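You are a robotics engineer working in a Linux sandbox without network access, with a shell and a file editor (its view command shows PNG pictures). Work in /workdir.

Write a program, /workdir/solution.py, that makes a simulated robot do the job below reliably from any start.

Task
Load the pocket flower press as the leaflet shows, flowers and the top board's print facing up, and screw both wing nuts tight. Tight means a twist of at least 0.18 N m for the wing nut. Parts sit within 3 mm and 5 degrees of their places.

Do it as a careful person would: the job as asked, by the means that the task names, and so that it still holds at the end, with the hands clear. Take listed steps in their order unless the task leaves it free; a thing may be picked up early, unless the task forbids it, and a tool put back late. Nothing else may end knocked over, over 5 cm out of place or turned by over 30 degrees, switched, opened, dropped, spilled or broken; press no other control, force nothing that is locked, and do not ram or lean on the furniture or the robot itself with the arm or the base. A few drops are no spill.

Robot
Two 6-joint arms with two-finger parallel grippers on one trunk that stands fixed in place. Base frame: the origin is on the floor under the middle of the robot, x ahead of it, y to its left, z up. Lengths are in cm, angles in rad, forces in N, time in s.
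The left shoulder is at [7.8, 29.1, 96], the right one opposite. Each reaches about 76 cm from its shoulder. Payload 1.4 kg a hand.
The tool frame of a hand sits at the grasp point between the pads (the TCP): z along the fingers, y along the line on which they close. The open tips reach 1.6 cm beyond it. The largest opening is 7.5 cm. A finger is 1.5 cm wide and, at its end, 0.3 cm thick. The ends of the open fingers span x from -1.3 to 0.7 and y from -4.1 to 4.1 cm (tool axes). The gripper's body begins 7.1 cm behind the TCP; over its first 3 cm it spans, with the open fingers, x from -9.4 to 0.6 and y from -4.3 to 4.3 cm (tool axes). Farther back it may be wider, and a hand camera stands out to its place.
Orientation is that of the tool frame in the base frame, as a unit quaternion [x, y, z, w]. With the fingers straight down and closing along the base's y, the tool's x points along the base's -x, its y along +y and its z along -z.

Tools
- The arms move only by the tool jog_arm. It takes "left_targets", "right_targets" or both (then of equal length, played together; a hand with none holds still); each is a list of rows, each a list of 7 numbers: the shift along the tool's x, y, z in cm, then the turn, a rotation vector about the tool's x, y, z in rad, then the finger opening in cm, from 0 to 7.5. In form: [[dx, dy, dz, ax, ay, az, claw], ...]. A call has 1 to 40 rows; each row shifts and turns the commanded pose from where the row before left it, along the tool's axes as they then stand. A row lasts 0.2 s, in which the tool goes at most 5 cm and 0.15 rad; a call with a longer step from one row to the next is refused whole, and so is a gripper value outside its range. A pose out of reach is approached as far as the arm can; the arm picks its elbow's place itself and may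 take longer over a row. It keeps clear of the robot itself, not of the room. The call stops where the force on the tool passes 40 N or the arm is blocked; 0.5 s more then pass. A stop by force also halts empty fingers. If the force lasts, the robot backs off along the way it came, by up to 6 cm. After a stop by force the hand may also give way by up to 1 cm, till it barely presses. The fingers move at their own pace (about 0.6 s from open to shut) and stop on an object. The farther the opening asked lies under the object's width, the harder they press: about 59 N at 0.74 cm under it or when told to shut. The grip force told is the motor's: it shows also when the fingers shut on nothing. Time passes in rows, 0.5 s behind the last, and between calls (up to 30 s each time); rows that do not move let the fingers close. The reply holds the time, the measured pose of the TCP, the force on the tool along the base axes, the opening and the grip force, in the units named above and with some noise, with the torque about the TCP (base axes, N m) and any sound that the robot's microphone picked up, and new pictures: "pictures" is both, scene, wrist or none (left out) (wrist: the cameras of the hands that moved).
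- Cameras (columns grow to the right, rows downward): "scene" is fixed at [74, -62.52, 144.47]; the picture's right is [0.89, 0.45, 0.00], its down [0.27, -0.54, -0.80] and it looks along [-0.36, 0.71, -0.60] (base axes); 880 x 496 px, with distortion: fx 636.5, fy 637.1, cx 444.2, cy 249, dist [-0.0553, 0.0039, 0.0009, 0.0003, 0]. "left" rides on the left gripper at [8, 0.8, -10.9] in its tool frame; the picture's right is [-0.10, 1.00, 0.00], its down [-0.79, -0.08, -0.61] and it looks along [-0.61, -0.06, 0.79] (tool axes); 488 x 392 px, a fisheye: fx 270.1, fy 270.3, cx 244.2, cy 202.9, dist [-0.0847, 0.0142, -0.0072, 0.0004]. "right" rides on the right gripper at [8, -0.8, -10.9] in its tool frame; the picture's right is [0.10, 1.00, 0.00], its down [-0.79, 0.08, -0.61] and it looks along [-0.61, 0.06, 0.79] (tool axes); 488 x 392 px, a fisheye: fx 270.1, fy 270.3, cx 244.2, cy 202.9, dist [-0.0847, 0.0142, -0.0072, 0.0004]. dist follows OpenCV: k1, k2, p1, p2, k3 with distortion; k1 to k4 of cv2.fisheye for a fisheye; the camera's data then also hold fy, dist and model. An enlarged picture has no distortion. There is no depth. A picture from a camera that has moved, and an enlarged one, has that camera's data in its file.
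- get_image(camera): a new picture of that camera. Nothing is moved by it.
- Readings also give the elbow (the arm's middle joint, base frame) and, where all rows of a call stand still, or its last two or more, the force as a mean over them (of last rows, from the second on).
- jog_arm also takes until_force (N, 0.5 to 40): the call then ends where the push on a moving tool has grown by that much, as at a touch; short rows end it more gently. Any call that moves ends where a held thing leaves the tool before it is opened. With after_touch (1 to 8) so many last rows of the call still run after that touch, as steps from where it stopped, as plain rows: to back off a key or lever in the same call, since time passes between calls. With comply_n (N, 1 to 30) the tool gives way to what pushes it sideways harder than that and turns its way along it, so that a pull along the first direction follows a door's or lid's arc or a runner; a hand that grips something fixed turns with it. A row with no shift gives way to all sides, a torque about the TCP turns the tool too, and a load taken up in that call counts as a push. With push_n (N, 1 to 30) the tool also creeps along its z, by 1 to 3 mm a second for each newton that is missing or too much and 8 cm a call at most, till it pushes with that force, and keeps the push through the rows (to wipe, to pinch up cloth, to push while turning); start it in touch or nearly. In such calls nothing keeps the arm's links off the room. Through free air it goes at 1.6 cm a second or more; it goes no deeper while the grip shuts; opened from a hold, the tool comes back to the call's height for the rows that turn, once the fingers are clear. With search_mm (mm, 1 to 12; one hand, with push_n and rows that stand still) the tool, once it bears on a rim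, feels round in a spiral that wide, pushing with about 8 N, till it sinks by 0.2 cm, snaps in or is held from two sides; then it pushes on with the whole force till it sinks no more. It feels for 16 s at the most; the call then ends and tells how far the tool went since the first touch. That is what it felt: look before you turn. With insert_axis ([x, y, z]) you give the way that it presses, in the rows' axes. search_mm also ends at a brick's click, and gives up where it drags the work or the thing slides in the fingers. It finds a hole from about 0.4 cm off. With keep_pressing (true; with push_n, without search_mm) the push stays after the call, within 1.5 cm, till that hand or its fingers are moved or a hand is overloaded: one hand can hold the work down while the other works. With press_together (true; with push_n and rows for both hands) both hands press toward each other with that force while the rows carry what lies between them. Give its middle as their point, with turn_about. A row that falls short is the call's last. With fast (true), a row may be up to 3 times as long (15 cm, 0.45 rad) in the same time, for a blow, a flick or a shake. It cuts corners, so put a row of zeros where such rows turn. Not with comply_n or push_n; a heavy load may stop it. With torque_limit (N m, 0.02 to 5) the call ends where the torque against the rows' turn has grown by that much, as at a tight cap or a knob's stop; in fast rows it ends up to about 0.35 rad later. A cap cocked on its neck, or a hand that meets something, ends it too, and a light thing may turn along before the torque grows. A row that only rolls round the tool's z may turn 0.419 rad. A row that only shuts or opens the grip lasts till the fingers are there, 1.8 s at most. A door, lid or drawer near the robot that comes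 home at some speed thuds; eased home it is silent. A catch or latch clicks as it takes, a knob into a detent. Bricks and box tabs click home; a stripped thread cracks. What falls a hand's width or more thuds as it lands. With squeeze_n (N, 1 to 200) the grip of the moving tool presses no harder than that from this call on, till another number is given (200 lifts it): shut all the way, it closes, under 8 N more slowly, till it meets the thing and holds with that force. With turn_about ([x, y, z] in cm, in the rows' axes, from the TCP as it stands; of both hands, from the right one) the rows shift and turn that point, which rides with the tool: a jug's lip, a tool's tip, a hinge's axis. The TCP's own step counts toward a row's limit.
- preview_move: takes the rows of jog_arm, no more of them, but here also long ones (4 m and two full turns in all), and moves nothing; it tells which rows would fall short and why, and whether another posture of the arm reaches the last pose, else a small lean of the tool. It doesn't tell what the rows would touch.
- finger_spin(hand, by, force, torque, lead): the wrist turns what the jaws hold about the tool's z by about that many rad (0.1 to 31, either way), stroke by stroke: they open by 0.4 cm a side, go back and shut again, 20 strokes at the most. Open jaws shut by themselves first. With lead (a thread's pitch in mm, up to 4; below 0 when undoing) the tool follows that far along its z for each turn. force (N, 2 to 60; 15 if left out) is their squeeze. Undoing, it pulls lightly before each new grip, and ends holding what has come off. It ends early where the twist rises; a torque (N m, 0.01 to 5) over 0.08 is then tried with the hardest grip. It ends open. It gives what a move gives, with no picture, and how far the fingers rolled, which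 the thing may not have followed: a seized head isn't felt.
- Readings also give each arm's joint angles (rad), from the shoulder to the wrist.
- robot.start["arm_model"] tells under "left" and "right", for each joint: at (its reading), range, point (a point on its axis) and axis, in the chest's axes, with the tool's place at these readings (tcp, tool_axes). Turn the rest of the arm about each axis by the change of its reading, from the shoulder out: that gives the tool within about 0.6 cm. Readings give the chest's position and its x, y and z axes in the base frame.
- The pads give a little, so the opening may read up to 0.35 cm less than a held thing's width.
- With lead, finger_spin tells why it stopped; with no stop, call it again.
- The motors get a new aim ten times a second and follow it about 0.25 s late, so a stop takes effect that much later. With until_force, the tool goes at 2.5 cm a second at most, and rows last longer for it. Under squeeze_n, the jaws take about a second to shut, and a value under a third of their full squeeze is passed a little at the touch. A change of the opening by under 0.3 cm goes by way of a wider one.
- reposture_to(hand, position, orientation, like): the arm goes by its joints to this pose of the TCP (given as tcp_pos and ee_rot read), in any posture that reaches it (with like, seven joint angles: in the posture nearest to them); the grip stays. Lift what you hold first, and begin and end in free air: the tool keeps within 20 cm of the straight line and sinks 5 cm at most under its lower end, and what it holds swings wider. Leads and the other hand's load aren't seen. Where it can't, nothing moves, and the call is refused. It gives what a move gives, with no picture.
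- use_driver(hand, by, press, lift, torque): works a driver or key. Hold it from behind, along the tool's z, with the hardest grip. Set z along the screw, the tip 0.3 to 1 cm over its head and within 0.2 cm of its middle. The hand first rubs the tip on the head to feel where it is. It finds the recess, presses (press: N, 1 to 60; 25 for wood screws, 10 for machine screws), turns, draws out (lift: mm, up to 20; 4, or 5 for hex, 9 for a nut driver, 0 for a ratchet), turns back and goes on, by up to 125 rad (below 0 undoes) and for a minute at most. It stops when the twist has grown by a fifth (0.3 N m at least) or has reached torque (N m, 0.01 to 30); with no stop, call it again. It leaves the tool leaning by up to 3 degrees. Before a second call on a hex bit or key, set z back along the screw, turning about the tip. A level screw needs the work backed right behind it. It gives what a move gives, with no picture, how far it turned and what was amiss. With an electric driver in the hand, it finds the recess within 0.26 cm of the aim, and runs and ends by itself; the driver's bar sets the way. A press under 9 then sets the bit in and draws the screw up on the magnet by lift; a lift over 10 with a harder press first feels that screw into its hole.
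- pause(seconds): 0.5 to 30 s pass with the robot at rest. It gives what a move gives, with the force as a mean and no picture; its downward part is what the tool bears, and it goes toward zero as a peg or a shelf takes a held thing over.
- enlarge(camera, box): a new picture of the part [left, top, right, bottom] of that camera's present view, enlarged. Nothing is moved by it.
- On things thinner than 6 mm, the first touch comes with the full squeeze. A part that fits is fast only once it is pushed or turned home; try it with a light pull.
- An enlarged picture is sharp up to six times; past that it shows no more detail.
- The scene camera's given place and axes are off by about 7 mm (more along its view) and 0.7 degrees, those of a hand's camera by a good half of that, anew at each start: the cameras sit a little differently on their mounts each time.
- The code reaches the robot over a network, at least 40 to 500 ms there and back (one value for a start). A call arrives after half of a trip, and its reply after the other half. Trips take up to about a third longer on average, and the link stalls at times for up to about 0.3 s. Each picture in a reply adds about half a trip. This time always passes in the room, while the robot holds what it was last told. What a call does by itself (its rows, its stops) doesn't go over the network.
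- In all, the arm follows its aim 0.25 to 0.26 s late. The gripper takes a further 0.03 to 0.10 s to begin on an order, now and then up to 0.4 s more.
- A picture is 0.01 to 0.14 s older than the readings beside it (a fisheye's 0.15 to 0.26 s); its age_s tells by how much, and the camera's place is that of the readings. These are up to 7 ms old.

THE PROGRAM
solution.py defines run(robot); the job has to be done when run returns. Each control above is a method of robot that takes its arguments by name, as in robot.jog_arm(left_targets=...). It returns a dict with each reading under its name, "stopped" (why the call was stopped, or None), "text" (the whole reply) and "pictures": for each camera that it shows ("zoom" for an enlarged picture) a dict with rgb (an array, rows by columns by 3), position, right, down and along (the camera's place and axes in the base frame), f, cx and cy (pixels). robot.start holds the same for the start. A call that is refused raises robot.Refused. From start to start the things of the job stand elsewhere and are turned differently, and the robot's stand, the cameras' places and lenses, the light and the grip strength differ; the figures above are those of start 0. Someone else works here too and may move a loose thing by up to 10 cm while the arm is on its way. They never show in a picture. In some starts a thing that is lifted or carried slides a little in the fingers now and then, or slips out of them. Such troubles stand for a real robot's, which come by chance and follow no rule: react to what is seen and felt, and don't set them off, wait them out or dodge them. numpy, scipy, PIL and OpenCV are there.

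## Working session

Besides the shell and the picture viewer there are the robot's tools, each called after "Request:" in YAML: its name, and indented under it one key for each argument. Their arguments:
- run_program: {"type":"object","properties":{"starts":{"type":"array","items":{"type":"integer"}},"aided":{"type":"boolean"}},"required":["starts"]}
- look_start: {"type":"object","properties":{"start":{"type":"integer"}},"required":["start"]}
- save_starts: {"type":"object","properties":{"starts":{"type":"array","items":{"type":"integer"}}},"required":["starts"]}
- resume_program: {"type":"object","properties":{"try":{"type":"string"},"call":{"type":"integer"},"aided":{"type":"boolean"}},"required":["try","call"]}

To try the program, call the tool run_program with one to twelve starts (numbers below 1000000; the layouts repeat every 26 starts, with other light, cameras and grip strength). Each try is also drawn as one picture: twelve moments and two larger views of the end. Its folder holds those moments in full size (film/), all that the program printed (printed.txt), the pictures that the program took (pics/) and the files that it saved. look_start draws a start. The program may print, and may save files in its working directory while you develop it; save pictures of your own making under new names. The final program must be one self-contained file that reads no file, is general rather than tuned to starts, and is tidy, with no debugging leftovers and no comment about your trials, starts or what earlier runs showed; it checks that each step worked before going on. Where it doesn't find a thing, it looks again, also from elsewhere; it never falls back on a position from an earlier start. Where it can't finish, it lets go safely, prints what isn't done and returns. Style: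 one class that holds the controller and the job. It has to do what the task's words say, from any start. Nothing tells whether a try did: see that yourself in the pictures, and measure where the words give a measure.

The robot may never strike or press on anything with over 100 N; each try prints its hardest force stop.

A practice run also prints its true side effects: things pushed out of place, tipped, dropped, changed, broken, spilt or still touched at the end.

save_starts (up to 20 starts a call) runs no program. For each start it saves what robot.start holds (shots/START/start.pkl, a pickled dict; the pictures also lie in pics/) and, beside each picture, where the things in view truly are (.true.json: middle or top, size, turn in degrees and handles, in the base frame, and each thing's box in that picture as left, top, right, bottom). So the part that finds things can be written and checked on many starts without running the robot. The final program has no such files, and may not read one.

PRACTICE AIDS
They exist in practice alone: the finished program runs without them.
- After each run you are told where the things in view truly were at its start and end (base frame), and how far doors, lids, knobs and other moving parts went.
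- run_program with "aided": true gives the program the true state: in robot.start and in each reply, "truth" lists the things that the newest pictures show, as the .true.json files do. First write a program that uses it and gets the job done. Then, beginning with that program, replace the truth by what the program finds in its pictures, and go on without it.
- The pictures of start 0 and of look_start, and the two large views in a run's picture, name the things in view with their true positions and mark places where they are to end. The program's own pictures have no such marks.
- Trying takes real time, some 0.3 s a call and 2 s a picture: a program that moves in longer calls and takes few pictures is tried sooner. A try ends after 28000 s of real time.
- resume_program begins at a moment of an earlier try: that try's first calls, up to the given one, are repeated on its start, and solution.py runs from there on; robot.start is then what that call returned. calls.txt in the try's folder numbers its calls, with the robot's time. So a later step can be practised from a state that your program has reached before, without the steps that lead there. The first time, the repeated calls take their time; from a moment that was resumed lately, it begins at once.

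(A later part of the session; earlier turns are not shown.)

Request:
resume_program:
  try: "016_start2"
  call: 248
  aided: true

```text
start 2: the program ran to its end; ended at 842 s after 210 calls; force stops 0; side effects: none; picture: runs/022_start2/film.png
truly, at the start (base frame, cm): pocket press base middle [43.1, 6.4, 78.9], turned -46.0 degrees; fern blotter middle [60.9, -2.6, 77.8], turned -42.0 degrees; vent card middle [49.5, 12.4, 77.8], turned -48.0 degrees; daisy blotter middle [35.5, 31.0, 77.8], turned -34.0 degrees; vent card middle [32.2, 2.6, 77.8], turned -46.0 degrees; top board middle [43.9, 37.9, 78.1], turned -49.0 degrees; thick washer middle [51.3, -12.6, 78.0], turned -58.0 degrees; thick washer middle [54.3, -17.3, 78.0], turned -58.0 degrees; wing nut middle [55.1, -10.2, 77.7], turned -58.0 degrees; wing nut middle [58.1, -15.0, 77.7], turned -58.0 degrees; paper cup middle [30.9, 49.4, 80.5], turned 135.0 degrees; drying rest middle [35.5, 31.0, 76.8], turned -34.0 degrees; petal card middle [44.2, 51.2, 76.1], turned 133.0 degrees; drying rest middle [43.9, 37.9, 76.8], turned -49.0 degrees; waxed sheet middle [26.9, 24.0, 76.0], turned 135.0 degrees; ruled pad middle [3.3, 56.9, 76.2], turned 138.0 degrees
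truly, at the end (base frame, cm): pocket press base middle [42.5, 6.2, 78.9], turned -50.0 degrees; fern blotter middle [42.5, 6.2, 78.4], turned -50.0 degrees; vent card middle [42.5, 6.2, 78.8], turned -50.0 degrees; daisy blotter middle [42.4, 6.2, 79.2], turned -50.0 degrees; vent card middle [42.5, 6.2, 79.6], turned -50.0 degrees; top board middle [42.4, 6.2, 80.3], turned -50.0 degrees; thick washer middle [46.6, 1.1, 81.0], turned -42.0 degrees; thick washer middle [38.3, 11.2, 81.0], turned -27.0 degrees; wing nut middle [46.7, 1.1, 82.1], turned 25.0 degrees; wing nut middle [57.9, -14.9, 77.7], turned -57.0 degrees; drying rest middle [49.5, 12.4, 76.8], turned -48.0 degrees; drying rest middle [32.2, 2.6, 76.8], turned -46.0 degrees; drying rest middle [60.9, -2.6, 76.8], turned -42.0 degrees; peg board middle [54.6, -13.8, 77.0], turned -57.0 degrees; paper cup middle [30.9, 49.4, 80.5], turned 135.0 degrees; drying rest middle [35.5, 31.0, 76.8], turned -34.0 degrees
255 take True 2.01
257   see ('dtip', '[5.4 1.0 -1.5]', 'gap', '[-6.7 -1.8 14.9]') q 0.81 0.82 last [0.0 0.0 0.0]
267   see ('dtip', '[-0.6 0.6 0.9]', 'gap', '[1.1 0.0 -5.2]') q 0.84 0.84 last [1.1 0.7 -4.5]
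267 thread True
CP w2 269 281 take True 3.27
283   see ('dtip', '[2.7 2.8 -2.4]', 'gap', '[-2.1 -4.3 19.0]') q 0.80 0.85 last [1.1 0.3 -5.2]
289   see ('dtip', '[-4.5 -0.5 1.2]', 'gap', '[0.2 -0.1 -1.5]') q 0.77 0.80 last [1.0 0.2 -2.3]
290 thread True
CP on 290 [24. 60.]
296 True -60 T0.06 w3.3 [-1.2 2.9 0.2 0.8] | 81.6 -112 [42.4, 6.2] -48
303 True -90 T0.08 w1.2 [-1.3 1.0 0.1 -1.2] | 81.6 160 [42.5, 6.1] -48
310 True -90 T0.09 w3.2 [-1.6 3.5 0.1 0.8] | 81.6 71 [42.6, 6.2] -48
318 True -90 T0.06 w1.2 [-1.9 3.7 -0.4 0.1] | 81.6 -18 [42.6, 6.1] -48
326 True -90 T0.07 w3.2 [-2.7 4.1 0.5 0.4] | 81.5 -106 [42.6, 6.1] -48
336 True -90 T0.09 w1.2 [-1.7 3.2 0.8 -0.4] | 81.5 164 [42.5, 6.2] -48
344 True -90 T0.09 w3.2 [-2.9 4.3 -0.1 0.6] | 81.5 75 [42.6, 6.2] -49
352 True -90 T0.09 w1.2 [-1.5 1.5 1.0 -0.1] | 81.5 -14 [42.6, 6.2] -49
361 True -90 T0.07 w3.2 [-3.7 4.8 -0.3 0.8] | 81.4 -102 [42.6, 6.1] -49
371 True -90 T0.08 w1.2 [-1.3 2.0 0.9 -0.6] | 81.4 168 [42.6, 6.1] -49
379 True -90 T0.11 w3.2 [-3.8 4.2 0.4 0.3] | 81.4 80 [42.6, 6.1] -49
389 True -90 T0.12 w1.2 [-0.8 0.6 0.1 -0.4] | 81.4 -10 [42.5, 6.2] -50
396 True -90 T0.11 w3.2 [-2.9 3.7 0.2 -0.2] | 81.3 -98 [42.5, 6.2] -50
405 True -90 T0.07 w1.2 [-1.8 3.5 0.8 0.9] | 81.3 173 [42.5, 6.2] -50
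415 True -90 T0.07 w3.2 [-3.3 5.1 0.3 -0.2] | 81.3 84 [42.4, 6.2] -51
424 True -90 T0.04 w1.2 [-1.9 3.1 0.3 0.7] | 81.3 -5 [42.5, 6.2] -51
434 True -90 T0.06 w3.2 [-4.6 3.7 0.7 -0.1] | 81.2 -94 [42.4, 6.2] -51
442 True -90 T0.07 w1.2 [-3.2 2.1 1.1 0.8] | 81.2 178 [42.4, 6.2] -51
450 True -90 T0.11 w3.2 [-3.8 3.6 0.0 0.1] | 81.2 89 [42.5, 6.2] -51
   >> 454 jog_arm ['stopped in row 12 (right hand): the torque grew by the amount asked; the commanded pose is now the measured one']
458 False -90 T-0.14 w1.2 [2.9 -2.1 0.7 -0.5] | 81.2 25 [42.5, 6.2] -50
cpu 9 calls 458 clock 842
```

```bash
cd /workdir; ls; ls src dev runs; wc -l src/*.py dev/*.py; cat src/g_core.py
```

```text
__pycache__
dev
pics
runs
shots
solution.py
src
start0
dev:
a.png
b.png
build.sh
e1.py
e10.py
e11.py
e2.py
e3.py
e4.py
e5.py
e6.py
e7.py
e8.py
e9.py
fits.py
harness.py
jt.py
kin.py
leaf.py
lib0.py
lib1.py
lib2.py
lib3.py
lm.py
m0.png
m12.png
m18.png
m24.png
m6.png
mont.py
moves.py
obs.pkl
obs2.pkl
reach.py
t1.py
t10.py
t11.py
t12.py
t13.py
t14.py
t15.py
t16.py
t17.py
t18.py
t19.py
t2.py
t20.py
t21.pkl
t21.py
t22.py
t23.py
t24.py
t25.py
t26.py
t27.py
t28.py
t29.py
t3.py
t30.py
t31.py
t32.py
t33.py
t34.py
t35.py
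t36.py
t37.py
t38.py
t39.py
t4.py
t40.py
t41.py
t5.py
t6.py
t7.py
t8.py
t9.py
t_ik.py
vis.py

runs:
003_start0
004_start0
005_start0
005_start13
005_start3
005_start6
006_start2
006_start21
006_start4
007_start2
007_start4
008_start2
008_start21
008_start3
008_start6
009_start2
009_start21
010_start2
011_start12
011_start19
011_start2
012_start19
012_start2
013_start19
013_start23
013_start6
014_start2
015_start2
016_start2
017_start2
018_start2
019_start2
020_start2
021_start2
022_start2

src:
a_geom.py
b_cam.py
c_fit.py
d_shapes.py
e_find.py
g_core.py
h_cards.py
i_parts.py
   130 src/a_geom.py
    66 src/b_cam.py
   174 src/c_fit.py
   110 src/d_shapes.py
   112 src/e_find.py
   410 src/g_core.py
   236 src/h_cards.py
   165 src/i_parts.py
    32 dev/e1.py
    93 dev/e10.py
    34 dev/e11.py
    48 dev/e2.py
    34 dev/e3.py
    17 dev/e4.py
    14 dev/e5.py
     9 dev/e6.py
    17 dev/e7.py
    17 dev/e8.py
    44 dev/e9.py
    25 dev/fits.py
    57 dev/harness.py
    12 dev/jt.py
    44 dev/kin.py
    15 dev/leaf.py
    40 dev/lib0.py
    57 dev/lib1.py
    73 dev/lib2.py
    23 dev/lib3.py
    15 dev/lm.py
    15 dev/mont.py
    10 dev/moves.py
    19 dev/reach.py
    13 dev/t1.py
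    16 dev/t10.py
    11 dev/t11.py
    13 dev/t12.py
    13 dev/t13.py
    18 dev/t14.py
    48 dev/t15.py
     5 dev/t16.py
    23 dev/t17.py
    18 dev/t18.py
    24 dev/t19.py
    26 dev/t2.py
    19 dev/t20.py
    30 dev/t21.py
     9 dev/t22.py
    15 dev/t23.py
    10 dev/t24.py
    12 dev/t25.py
    15 dev/t26.py
    11 dev/t27.py
    25 dev/t28.py
    15 dev/t29.py
    17 dev/t3.py
    12 dev/t30.py
     4 dev/t31.py
    13 dev/t32.py
    14 dev/t33.py
    35 dev/t34.py
     9 dev/t35.py
    26 dev/t36.py
     9 dev/t37.py
     6 dev/t38.py
    11 dev/t39.py
    39 dev/t4.py
    10 dev/t40.py
    12 dev/t41.py
    15 dev/t5.py
    16 dev/t6.py
    19 dev/t7.py
    16 dev/t8.py
     8 dev/t9.py
     9 dev/t_ik.py
    25 dev/vis.py
  2881 total


FRICTION = np.array([4.5, 14.0, 10.0, 6.0, 8.0, 6.5]) / 1000    # rad by which each joint trails its command
STIFFNESS = np.array([80.0, 80.0, 80.0, 10.0, 10.0, 10.0]) * 100  # N cm per rad
PLAY = 0.0031                                                   # rad of slack between the first motor and the arm
OPEN = 7.5
CARRY = 86.0                                                    # tool height that clears everything on the table
CARD_SQUEEZE, PART_SQUEEZE, PUSH = 8.0, 30.0, 17.0
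PINCH = np.array([0.1, 0.0, 1.15])                              # where the pads hold a small part, in tool axes


class Unfinished(Exception):
    """A step of the job that could not be done."""


class FlowerPress:
    """Drives both arms and loads the press."""

    def __init__(self, robot):
        self.robot = robot
        self.left, self.right = self.arms = [self.make_arm(robot.start, side) for side in ("left", "right")]
        self.seen = []
        self.press = None
        self.top = np.eye(4)
        self.washers = {}

    @property
    def stack(self):
        return self.top[2, 3]

    # ---- arm state -------------------------------------------------------------------------------------------

    @staticmethod
    def make_arm(start, side):
        arm = arm_geometry(start["arm_model"][side], np.array(start["chest position"]))
        arm.side, arm.hub = side, arm.points[0] * [1, 1, 0]
        arm.read, arm.swivel, arm.aim = arm.at.copy(), arm.at[0], arm.at.copy()
        arm.opening = arm.width = min(start[side + "_width"], OPEN)
        arm.camera = make_view(start["pictures"][side])
        arm.given_mount = arm.mount = inverse(arm.tool) @ arm.camera.pose
        arm.offsets, arm.zoom, arm.calibrated, arm.held = np.zeros(6), 1.0, False, None
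        return arm

    @staticmethod
    def linked(arm):
        """The motors' readings, with the first joint where its slack has left it."""
        return np.r_[arm.swivel, arm.read[1:]]

    def tool(self, arm):
        """Where the tool truly is."""
        return forward(arm, self.linked(arm) + arm.offsets)

    @staticmethod
    def aimed(arm):
        return forward(arm, arm.aim + arm.offsets)

    @staticmethod
    def margin(arm, pose):
        """How far the joints stay from their limits at a true tool pose; negative if it is out of reach."""
        joints, margin = joints_for(arm, pose)
        return min(margin, joints_for(arm, forward(arm, joints - arm.offsets))[1])

    @staticmethod
    def note_joints(arm, joints):
        arm.read = joints
        arm.swivel = np.clip(arm.swivel, joints[0] - PLAY, joints[0] + PLAY)

    def note_readings(self, reply):
        weights = np.r_[[80.0] * 3, [800.0] * 3]
        for arm in self.arms:
            joints = np.array(reply[arm.side + "_joint angles"])[JOINTS]
            pose, jacobian = forward(arm, joints, True)
            told = frame(reply[arm.side + "_tcp_pos"], Rotation.from_quat(reply[arm.side + "_ee_rot"]).as_matrix())
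            rows = jacobian * weights[:, None]
            finer = np.linalg.solve(rows.T @ rows + np.eye(6) * 1700 ** 2, rows.T @ (difference(told, pose) * weights))
            self.note_joints(arm, joints + finer)
            arm.width, arm.twist = reply[arm.side + "_width"], reply[arm.side + "_torque"][2]

    # ---- motion ----------------------------------------------------------------------------------------------

    def jog(self, arm, aims, openings=None, **options):
        """Send joint aims (as the motors read them), one a row. Returns False if the robot stopped early."""
        openings = np.clip(np.broadcast_to(arm.opening if openings is None else openings, len(aims)), 0, OPEN)
        plan, start = [], arm.aim
        for aim, opening in zip(aims, openings):
            step = step_between(forward(arm, start), forward(arm, aim))
            parts = int(max(np.linalg.norm(step[:3]) / 4.7, np.linalg.norm(step[3:]) / 0.14)) + 1
            plan += [(start + (aim - start) * (k + 1) / parts, float(opening)) for k in range(parts)]
            start = aim
        for first in range(0, len(plan), 40):
            rows = []
            for aim, opening in plan[first:first + 40]:
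                rows.append([*step_between(forward(arm, arm.aim), forward(arm, aim)).tolist(), opening])
                arm.swivel = np.clip(arm.swivel, aim[0] - PLAY - FRICTION[0], aim[0] + PLAY + FRICTION[0])
                arm.aim, arm.opening = aim, opening
            reply = self.robot.jog_arm(**{arm.side + "_targets": rows}, **options)
            self.note_readings(reply)
            if reply["stopped"] or "out of reach" in reply["text"]:
                arm.aim = arm.read.copy()
                return False
        return True

    @staticmethod
    def led(start, path):
        """Aims that lead each joint along a path by its friction."""
        aims, lead = [], np.zeros(6)
        for before, joints in zip([start] + path, path):
            lead = np.clip(lead + (joints - before) / 0.004, -1, 1)
            aims.append(joints + lead * FRICTION)
        return aims

    def follow(self, arm, path, openings=None):
        """Take the joints along a path and ease off at the end."""
        aims = self.led(arm.read, path)
        if np.ndim(openings):
            openings = [*openings, openings[-1], openings[-1]]
        return self.jog(arm, aims + [aims[-1], path[-1]], openings)

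    @staticmethod
    def trim(arm):
        """At rest in free air the command lies within friction of the readings; draw the record of it that way."""
        arm.aim = arm.aim - 0.6 * np.clip(arm.aim - arm.read, -2 * FRICTION, 2 * FRICTION)
        return True

    @staticmethod
    def line_to(arm, start, goal, pace=1.0):
        """Joint aims that take the tool along a straight line, starting and ending gently."""
        end = joints_for(arm, goal)[0] - arm.offsets
        first, last = forward(arm, start), forward(arm, end)
        way = difference(last, first)
        size = max(np.linalg.norm(way[:3]) / 2.5, np.linalg.norm(way[3:]) / 0.08, np.abs(end - start).max() / 0.085)
        shares = np.linspace(0, 1, int(np.ceil(size / pace + 0.5)) + 1)[1:]
        aims = []
        for share in shares ** 2 * (3 - 2 * shares):
            rough = start + (end - start) * share
            joints, margin = joints_for(arm, frame(first[:3, 3] + way[:3] * share, forward(arm, rough)[:3, :3]))
            aims.append(joints if margin > 0 else rough)
        return aims

    def move(self, arm, *goals, opening=None, pace=1.0):
        """Go through true tool poses in straight lines."""
        path = [arm.read]
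        for goal in goals:
            path += self.line_to(arm, path[-1], goal, pace)
        return self.follow(arm, path[1:], opening)

    def jacobian_at(self, arm, point):
        """The true tool pose, and how the joints shift a point of the tool and turn it."""
        pose, jacobian = forward(arm, self.linked(arm) + arm.offsets, True)
        jacobian[:3] += np.cross(jacobian[3:].T, apply(pose, point) - pose[:3, 3]).T
        return pose, jacobian

    def feel_down(self, arm, point, depth, radius, twist=0.0, rows=26):
        """Sink while the wrist circles a point of the tool, so that a hole there finds the bolt under it."""
        pose, jacobian = self.jacobian_at(arm, point)
        sink = joints_for(arm, shifted(pose, -UP * depth))[0] - joints_for(arm, pose)[0]
        wrist, path = np.linalg.inv(jacobian[[0, 1, 5]][:, 3:]), []
        for row in range(1, rows + 1):
            size, angle = min(row / (0.6 * rows), 1.0, (rows - row) / 2), row * 1.1
            sway = wrist @ [radius * np.cos(angle), radius * np.sin(angle), twist * np.sin(0.62 * angle)]
            path.append(arm.read + sink * min(1.25 * row / rows, 1.0) + np.r_[0, 0, 0, sway * size])
        self.follow(arm, path)

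    def settle(self, arm, goal, point=(0, 0, 0), tolerance=(0.05, 0.15, 0.02, 0.005), tries=10):
        """Nudge the joints until a point of the tool is at its goal.

        `tolerance` is sideways and upward (cm), then of tilt and heading (rad). The wrist takes the small errors.
        """
        scale = np.array(tolerance)[[0, 0, 1, 2, 2, 3]]
        effort, drift, point = np.ones(6), np.zeros(6), frame(point)
        for _ in range(tries):
            pose, jacobian = self.jacobian_at(arm, point[:3, 3])
            error = difference(goal @ point, pose @ point) / scale
            if np.abs(error).max() < 1:
                return True
            weights = np.where(np.abs(error) < 0.7, [2, 2, 0.3, 0.3, 0.3, 1], [2, 2, 1, 1, 1, 1])
            rows = jacobian / scale[:, None] * weights[:, None]
            change = np.linalg.solve(rows.T @ rows + np.diag([60, 20, 20, 10, 10, 10]) ** 2, rows.T @ (error * weights))
            active = np.abs(change) > [0.004, 0.003, 0.004, 0.0008, 0.0008, 0.002]
            rows = rows * active
            change = np.linalg.solve(rows.T @ rows + np.eye(6) * 25, rows.T @ (error * weights))
            before, end = arm.read, arm.read + change
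            if active[0]:
                end[0] = arm.swivel + change[0] + PLAY * np.sign(change[0])
            push = end + np.sign(change) * FRICTION * effort * active
            if not self.jog(arm, [push - drift, push - drift, end - drift]):
                return False
            drift[1:4] += np.where(np.abs(arm.read - end) > 0.007, 0.8 * (arm.read - end), 0.0)[1:4]
            done = (arm.read - before)[active] / (end - before)[active]
            effort[active] *= np.where(done < 0.4, 1.3, np.where(done > 1.6, 0.7, 1.0))
        return False

    def grip(self, arm, opening, squeeze=None):
        options = {} if squeeze is None else {"squeeze_n": squeeze}
        self.jog(arm, [arm.aim] * 3, opening, **options)

    @staticmethod
    def bearing(arm, point):
        """Direction and distance of a point from the arm's upright axis."""
        way = np.asarray(point)[:2] - arm.hub[:2]
        return np.arctan2(way[1], way[0]), np.hypot(*way)

    @staticmethod
    def polar(arm, bearing, distance, height):
        return arm.hub + [distance * np.cos(bearing), distance * np.sin(bearing), height]

    def leaning(self, arm, position, heading, pitch=0.0, roll=0.0):
        """The most upright hand pose at a position that the arm reaches, or None."""
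        for lean in np.arange(pitch, np.radians(56), 0.04):
            pose = hand_pose(position, heading, lean, roll)
            if self.margin(arm, pose) > 0.08:
                return pose
        return None

    def within_reach(self, arm, pose):
        """The pose, drawn toward the arm's axis as far as needed to reach it."""
        inward = unit((arm.hub - pose[:3, 3]) * [1, 1, 0])
        for step in np.arange(0, 25, 0.5):
            if self.margin(arm, shifted(pose, inward * step)) > 0.03:
                return shifted(pose, inward * step)
        return pose

    def travel(self, arm, goal, opening=None):
        """Go to a pose over the things on the table; a wide swing is made with the arm drawn in."""
        def raised(pose):
            return self.within_reach(arm, shifted(pose, UP * max(0.0, CARRY - pose[2, 3])))

        start = self.aimed(arm)
        if np.linalg.norm((goal - start)[:2, 3]) < 2.0:
            return self.move(arm, goal, opening=opening)
        (first, near), (last, far) = self.bearing(arm, start[:3, 3]), self.bearing(arm, goal[:3, 3])
        stops = [raised(start)] if start[2, 3] < CARRY - 0.5 else []
        if abs(last - first) > 0.35:
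            halfway = forward(arm, (arm.aim + joints_for(arm, goal)[0]) / 2)
            distance = max(min(near, far) - 16 * min(abs(last - first), 0.7), 27.0)
            stops.append(self.within_reach(arm, frame(self.polar(arm, (first + last) / 2, distance, max(CARRY + 1, halfway[2, 3])), halfway[:3, :3])))
        stops += [raised(goal), goal] if goal[2, 3] < CARRY - 0.5 else [goal]
        return self.move(arm, *stops, opening=opening) and self.trim(arm)

    def park(self, arm):
        bearing = 0.3 if arm is self.left else -0.7
        self.travel(arm, hand_pose(self.polar(arm, bearing, 25, 96), bearing))

    # ---- seeing ----------------------------------------------------------------------------------------------

    def posed(self, arm, view):
        """Give a hand's picture the place and focal length that the calibration now tells."""
        view.tool = forward(arm, view.joints + arm.offsets)
        view.pose, view.focal = view.tool @ arm.mount, view.given_focal * arm.zoom
        return view

    def look(self, arm, points=None, mask_load=True):
        """A picture from the hand's camera, enlarged round the points, with the hand and its load masked."""
        area = None
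        if points is not None:
            camera = Record(**{**vars(arm.camera), "pose": self.tool(arm) @ arm.mount})
            pixels = np.clip(project(camera, points), 0, camera.size)
            middle, half = (pixels.min(0) + pixels.max(0)) / 2, max(np.ptp(pixels, axis=0).max() / 2, 42)
            area = [*np.maximum(middle - half, 0).tolist(), *np.minimum(middle + half, camera.size).tolist()]
        reply = self.robot.enlarge(camera=arm.side, box=area) if area else self.robot.get_image(camera=arm.side)
        view = make_view(reply["pictures"]["zoom" if area else arm.side])
        self.note_joints(arm, joints_for(arm, view.pose @ inverse(arm.given_mount))[0])
        view.joints, view.given_focal, view.opening = self.linked(arm), view.focal, arm.width
        self.posed(arm, view)
        for body in hand_bodies(arm.width, 0.12 if arm.calibrated else 0.3):
            cover(view, apply(view.tool, body))
        if arm.held and mask_load:
            self.mask_load(arm, view)
        return view

    @staticmethod
    def mask_load(arm, view):
        for body in arm.held.bodies:
            cover(view, apply(view.tool @ arm.held.pose, body))

    def fit(self, view, shape, guess, spread, reaches):
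        return fit_shape([view], shape, guess, spread, reaches)

    def fit_fingers(self, arm, view):
        bare = Record(**{**vars(view), "pose": np.eye(4), "hidden": None})
        return self.fit(bare, lambda eye: finger_shape(view.opening), inverse(arm.mount), [0.5] * 3 + [0.001] * 3, (16, 5, 3))

    def plates_in(self, view, middle, radius, rough=False):
        """Every plate of the kit that a picture shows round a point."""
        spread = [0.6, 0.4, 0.6, 0.06, 0.06, 0.05] if rough else [0.5, 0.4, 0.5, 0.015, 0.015, 0.04]
        middle = np.r_[middle[:2], TABLE + 2.1]
        candidates = find_plates(view, middle, radius, LENGTH, WIDTH, slack=0.3 if rough else 0.2, count=9)
        found = (identify(view, candidate.pose, spread) for candidate in candidates if candidate.score > 0.22)
        return [plate for plate in found if plate]

    def remember(self, plates):
        for plate in sorted(plates, key=lambda plate: -plate.merit):
            if all(np.linalg.norm((plate.pose - other.pose)[:2, 3]) > 4.0 for other in self.seen):
                self.seen.append(plate)

    def lookout(self, arm, bearing, pitch=0.3):
        """A wide picture of the table from above, with the arm drawn in."""
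        self.travel(arm, hand_pose(self.polar(arm, bearing, 33, 98), bearing, pitch))
        return self.look(arm)

    # ---- calibration -----------------------------------------------------------------------------------------

    def adjust(self, arm, fingers, sightings, target, spread):
        """Solve for joint offsets, camera mount, focal length and the target's level pose from matched edges."""
        def equations(fit, noise):
            weights = np.sqrt(fit.near * fit.outline[:, 10]) / noise
            basis, triangle = np.linalg.qr(fit.slopes * weights[:, None])
            return triangle, basis.T @ (fit.miss * weights)

        def residuals(x):
            mount, place = nudged(arm.given_mount, x[6:12]), target @ level([x[13], x[14], 0], x[15])
            parts = [x / prior]
            for (triangle, miss), fit in finger_terms:
                parts.append(triangle @ np.r_[step_between(fit.pose, inverse(mount)), x[12] - np.log(fit.zoom)] - miss)
            for (triangle, miss), whiten, view, fit in sight_terms:
                seen = inverse(forward(arm, view.joints + x[:6]) @ mount) @ place
                parts.append(whiten @ (triangle @ np.r_[step_between(fit.relative, seen), x[12] - np.log(fit.zoom)] - miss))
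            return np.concatenate(parts)

        prior = np.r_[[0.03] * 5, 0.06, 0.4, 0.4, 0.6, [0.007] * 3, 0.015, spread]
        finger_terms, sight_terms = [(equations(fit, 1.0), fit) for fit in fingers], []
        for view, fit in sightings:
            triangle, miss = equations(fit, 1.5)
            pose, jacobian = forward(arm, view.joints + arm.offsets, True)
            jacobian[:3] += np.cross(jacobian[3:].T, fit.pose[:3, 3] - pose[:3, 3]).T
            wobble = triangle[:, :6] @ np.kron(np.eye(2), fit.pose[:3, :3].T) @ jacobian * 0.001
            whiten = np.linalg.inv(np.linalg.cholesky(np.eye(7) + wobble @ wobble.T))
            sight_terms.append(((triangle, miss), whiten, view, fit))
        start = np.r_[arm.offsets, step_between(arm.given_mount, arm.mount), np.log(arm.zoom), 0, 0, 0]
        result = least_squares(residuals, start, x_scale=prior, loss="soft_l1", f_scale=2.0, max_nfev=15)
        x = result.x
        arm.offsets, arm.mount, arm.zoom = x[:6], nudged(arm.given_mount, x[6:12]), np.exp(x[12])
        misfit = np.sqrt(np.mean(result.fun[16 + 7 * len(fingers):].reshape(-1, 7) ** 2, 1))
        return target @ level([x[13], x[14], 0], x[15]), misfit

    def viewpoint(self, arm, target, swing, pitch, roll, distance, sight=(-0.33, 0, 1)):
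        """A hand pose from which the target shows along `sight` (tool axes), or None if the arm can't get there."""
        heading = self.bearing(arm, target)[0] + swing
        for lean in np.arange(pitch, 0.7, 0.05):
            pose = hand_pose((0, 0, 0), heading, lean, roll)
            pose[:3, 3] = target - apply(pose, np.array([8.0, 0, -11]) + distance * unit(np.array(sight)))
            pose[2, 3] = max(pose[2, 3], CARRY)
            if self.margin(arm, pose) > 0.1:
                return pose
        return None

    def press_outline(self, eye):
        return press_shape(eye, self.top, washers=self.washers)

    def sight_press(self, view, guess, spread, rough):
        """Fit the press near a guess; a rough guess is first improved by looking for its rectangle."""
        guesses = [guess]
        if rough:
            plates = find_plates(view, guess[:3, 3] + UP * self.stack, 15, LENGTH, WIDTH, 0.15, 0.35, 2)
            guesses = [level(plate.pose[:3, 3] - UP * self.stack, yaw_of(guess) + wrap(yaw_of(plate.pose) - yaw_of(guess), np.pi))
                       for plate in plates] + guesses
        fits = [self.fit(view, self.press_outline, guess, spread, (24, 10, 4) if rough else (14, 6, 4)) for guess in guesses]
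        fit = max(fits, key=lambda fit: fit.quality + marks_seen(fit))
        return fit if fit.quality > 0.45 and fit.quality + marks_seen(fit) > 1.05 else None

    def calibrate(self, arm):
        """Find the arm's joint offsets and its camera's true mount and lens from views of the press and the fingers."""
        def stamped(view, fit):
            fit.zoom, fit.relative = arm.zoom, inverse(view.pose) @ fit.pose
            return fit

        known = any(other.calibrated for other in self.arms)
        target = level(np.r_[self.press[:2, 3], TABLE + BASE_TOP], yaw_of(self.press))
        spread = [0.2, 0.2, 0.02] if known else [3.0, 3.0, 0.2]
        place, sightings, fingers = target, [], []
        for swing, pitch, roll, distance in ((0, 0.1, 0, 27), (0, 0.5, 0, 30), (-0.9, 0.2, 0.2, 24), (-0.4, 0.1, -0.25, 23),
                                             (0.1, 0.25, 0.25, 22), (0.7, 0.15, -0.1, 25), (0.3, 0.3, 0.1, 26), (0, 0, 0, 22)):
            mirror = 1 if arm is self.left else -1
            pose = self.viewpoint(arm, place[:3, 3], swing * mirror, pitch, roll * mirror, distance)
            if pose is None:
                continue
            self.travel(arm, pose, OPEN)
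            if not fingers:
                view = self.look(arm, apply(self.tool(arm), box((0.7,), (-6.5, 6.5), (2, -5))))
                fingers = [stamped(view, fit) for fit in [self.fit_fingers(arm, view)] if fit.quality > 0.6]
            rough = len(sightings) < 3
            margin = 4.0 if not sightings else 1.5
            view = self.look(arm, apply(place, box((-8 - margin, 8 + margin), (-3 - margin, 3 + margin), (0, 3))))
            fit = self.sight_press(view, place, [0.6] * 3 + [0.05] * 3 if rough else [0.4] * 3 + [0.02] * 3, rough)
            if fit:
                sightings.append((view, stamped(view, fit)))
                place, misfit = self.adjust(arm, fingers, sightings, target, spread)
        for _ in range(2):
            views = [self.posed(arm, view) for view, _ in sightings]
            fits = [self.sight_press(view, place, [0.1] * 3 + [0.003] * 3, False) for view in views]
            sightings = [(view, stamped(view, fit)) for view, fit in zip(views, fits) if fit]
            if len(sightings) < 5 or not fingers:
                return False
            place, misfit = self.adjust(arm, fingers, sightings, target, spread)
        self.press, arm.calibrated, arm.misfit = place, np.sum(misfit < 2.5) >= 5, misfit
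        return arm.calibrated

    def survey(self):
        """Find the press, calibrate the left arm on it and note where the plates lie."""
        arm, views = self.left, []
        self.park(self.right)
        for bearing in (-0.55, -0.8, -0.25, 0.1):
            views.append(self.lookout(arm, bearing))
            plates = self.plates_in(views[-1], self.polar(arm, bearing, 45, 0), 34, rough=True)
            for press in sorted((plate for plate in plates if plate.kind == "press"), key=lambda plate: -plate.merit):
                self.press = press.pose
                if self.calibrate(arm):
                    self.remember(self.plates_in(self.posed(arm, views[-1]), self.polar(arm, bearing, 48, 0), 38))
                    return
        raise Unfinished("the base of the press was not found")
```

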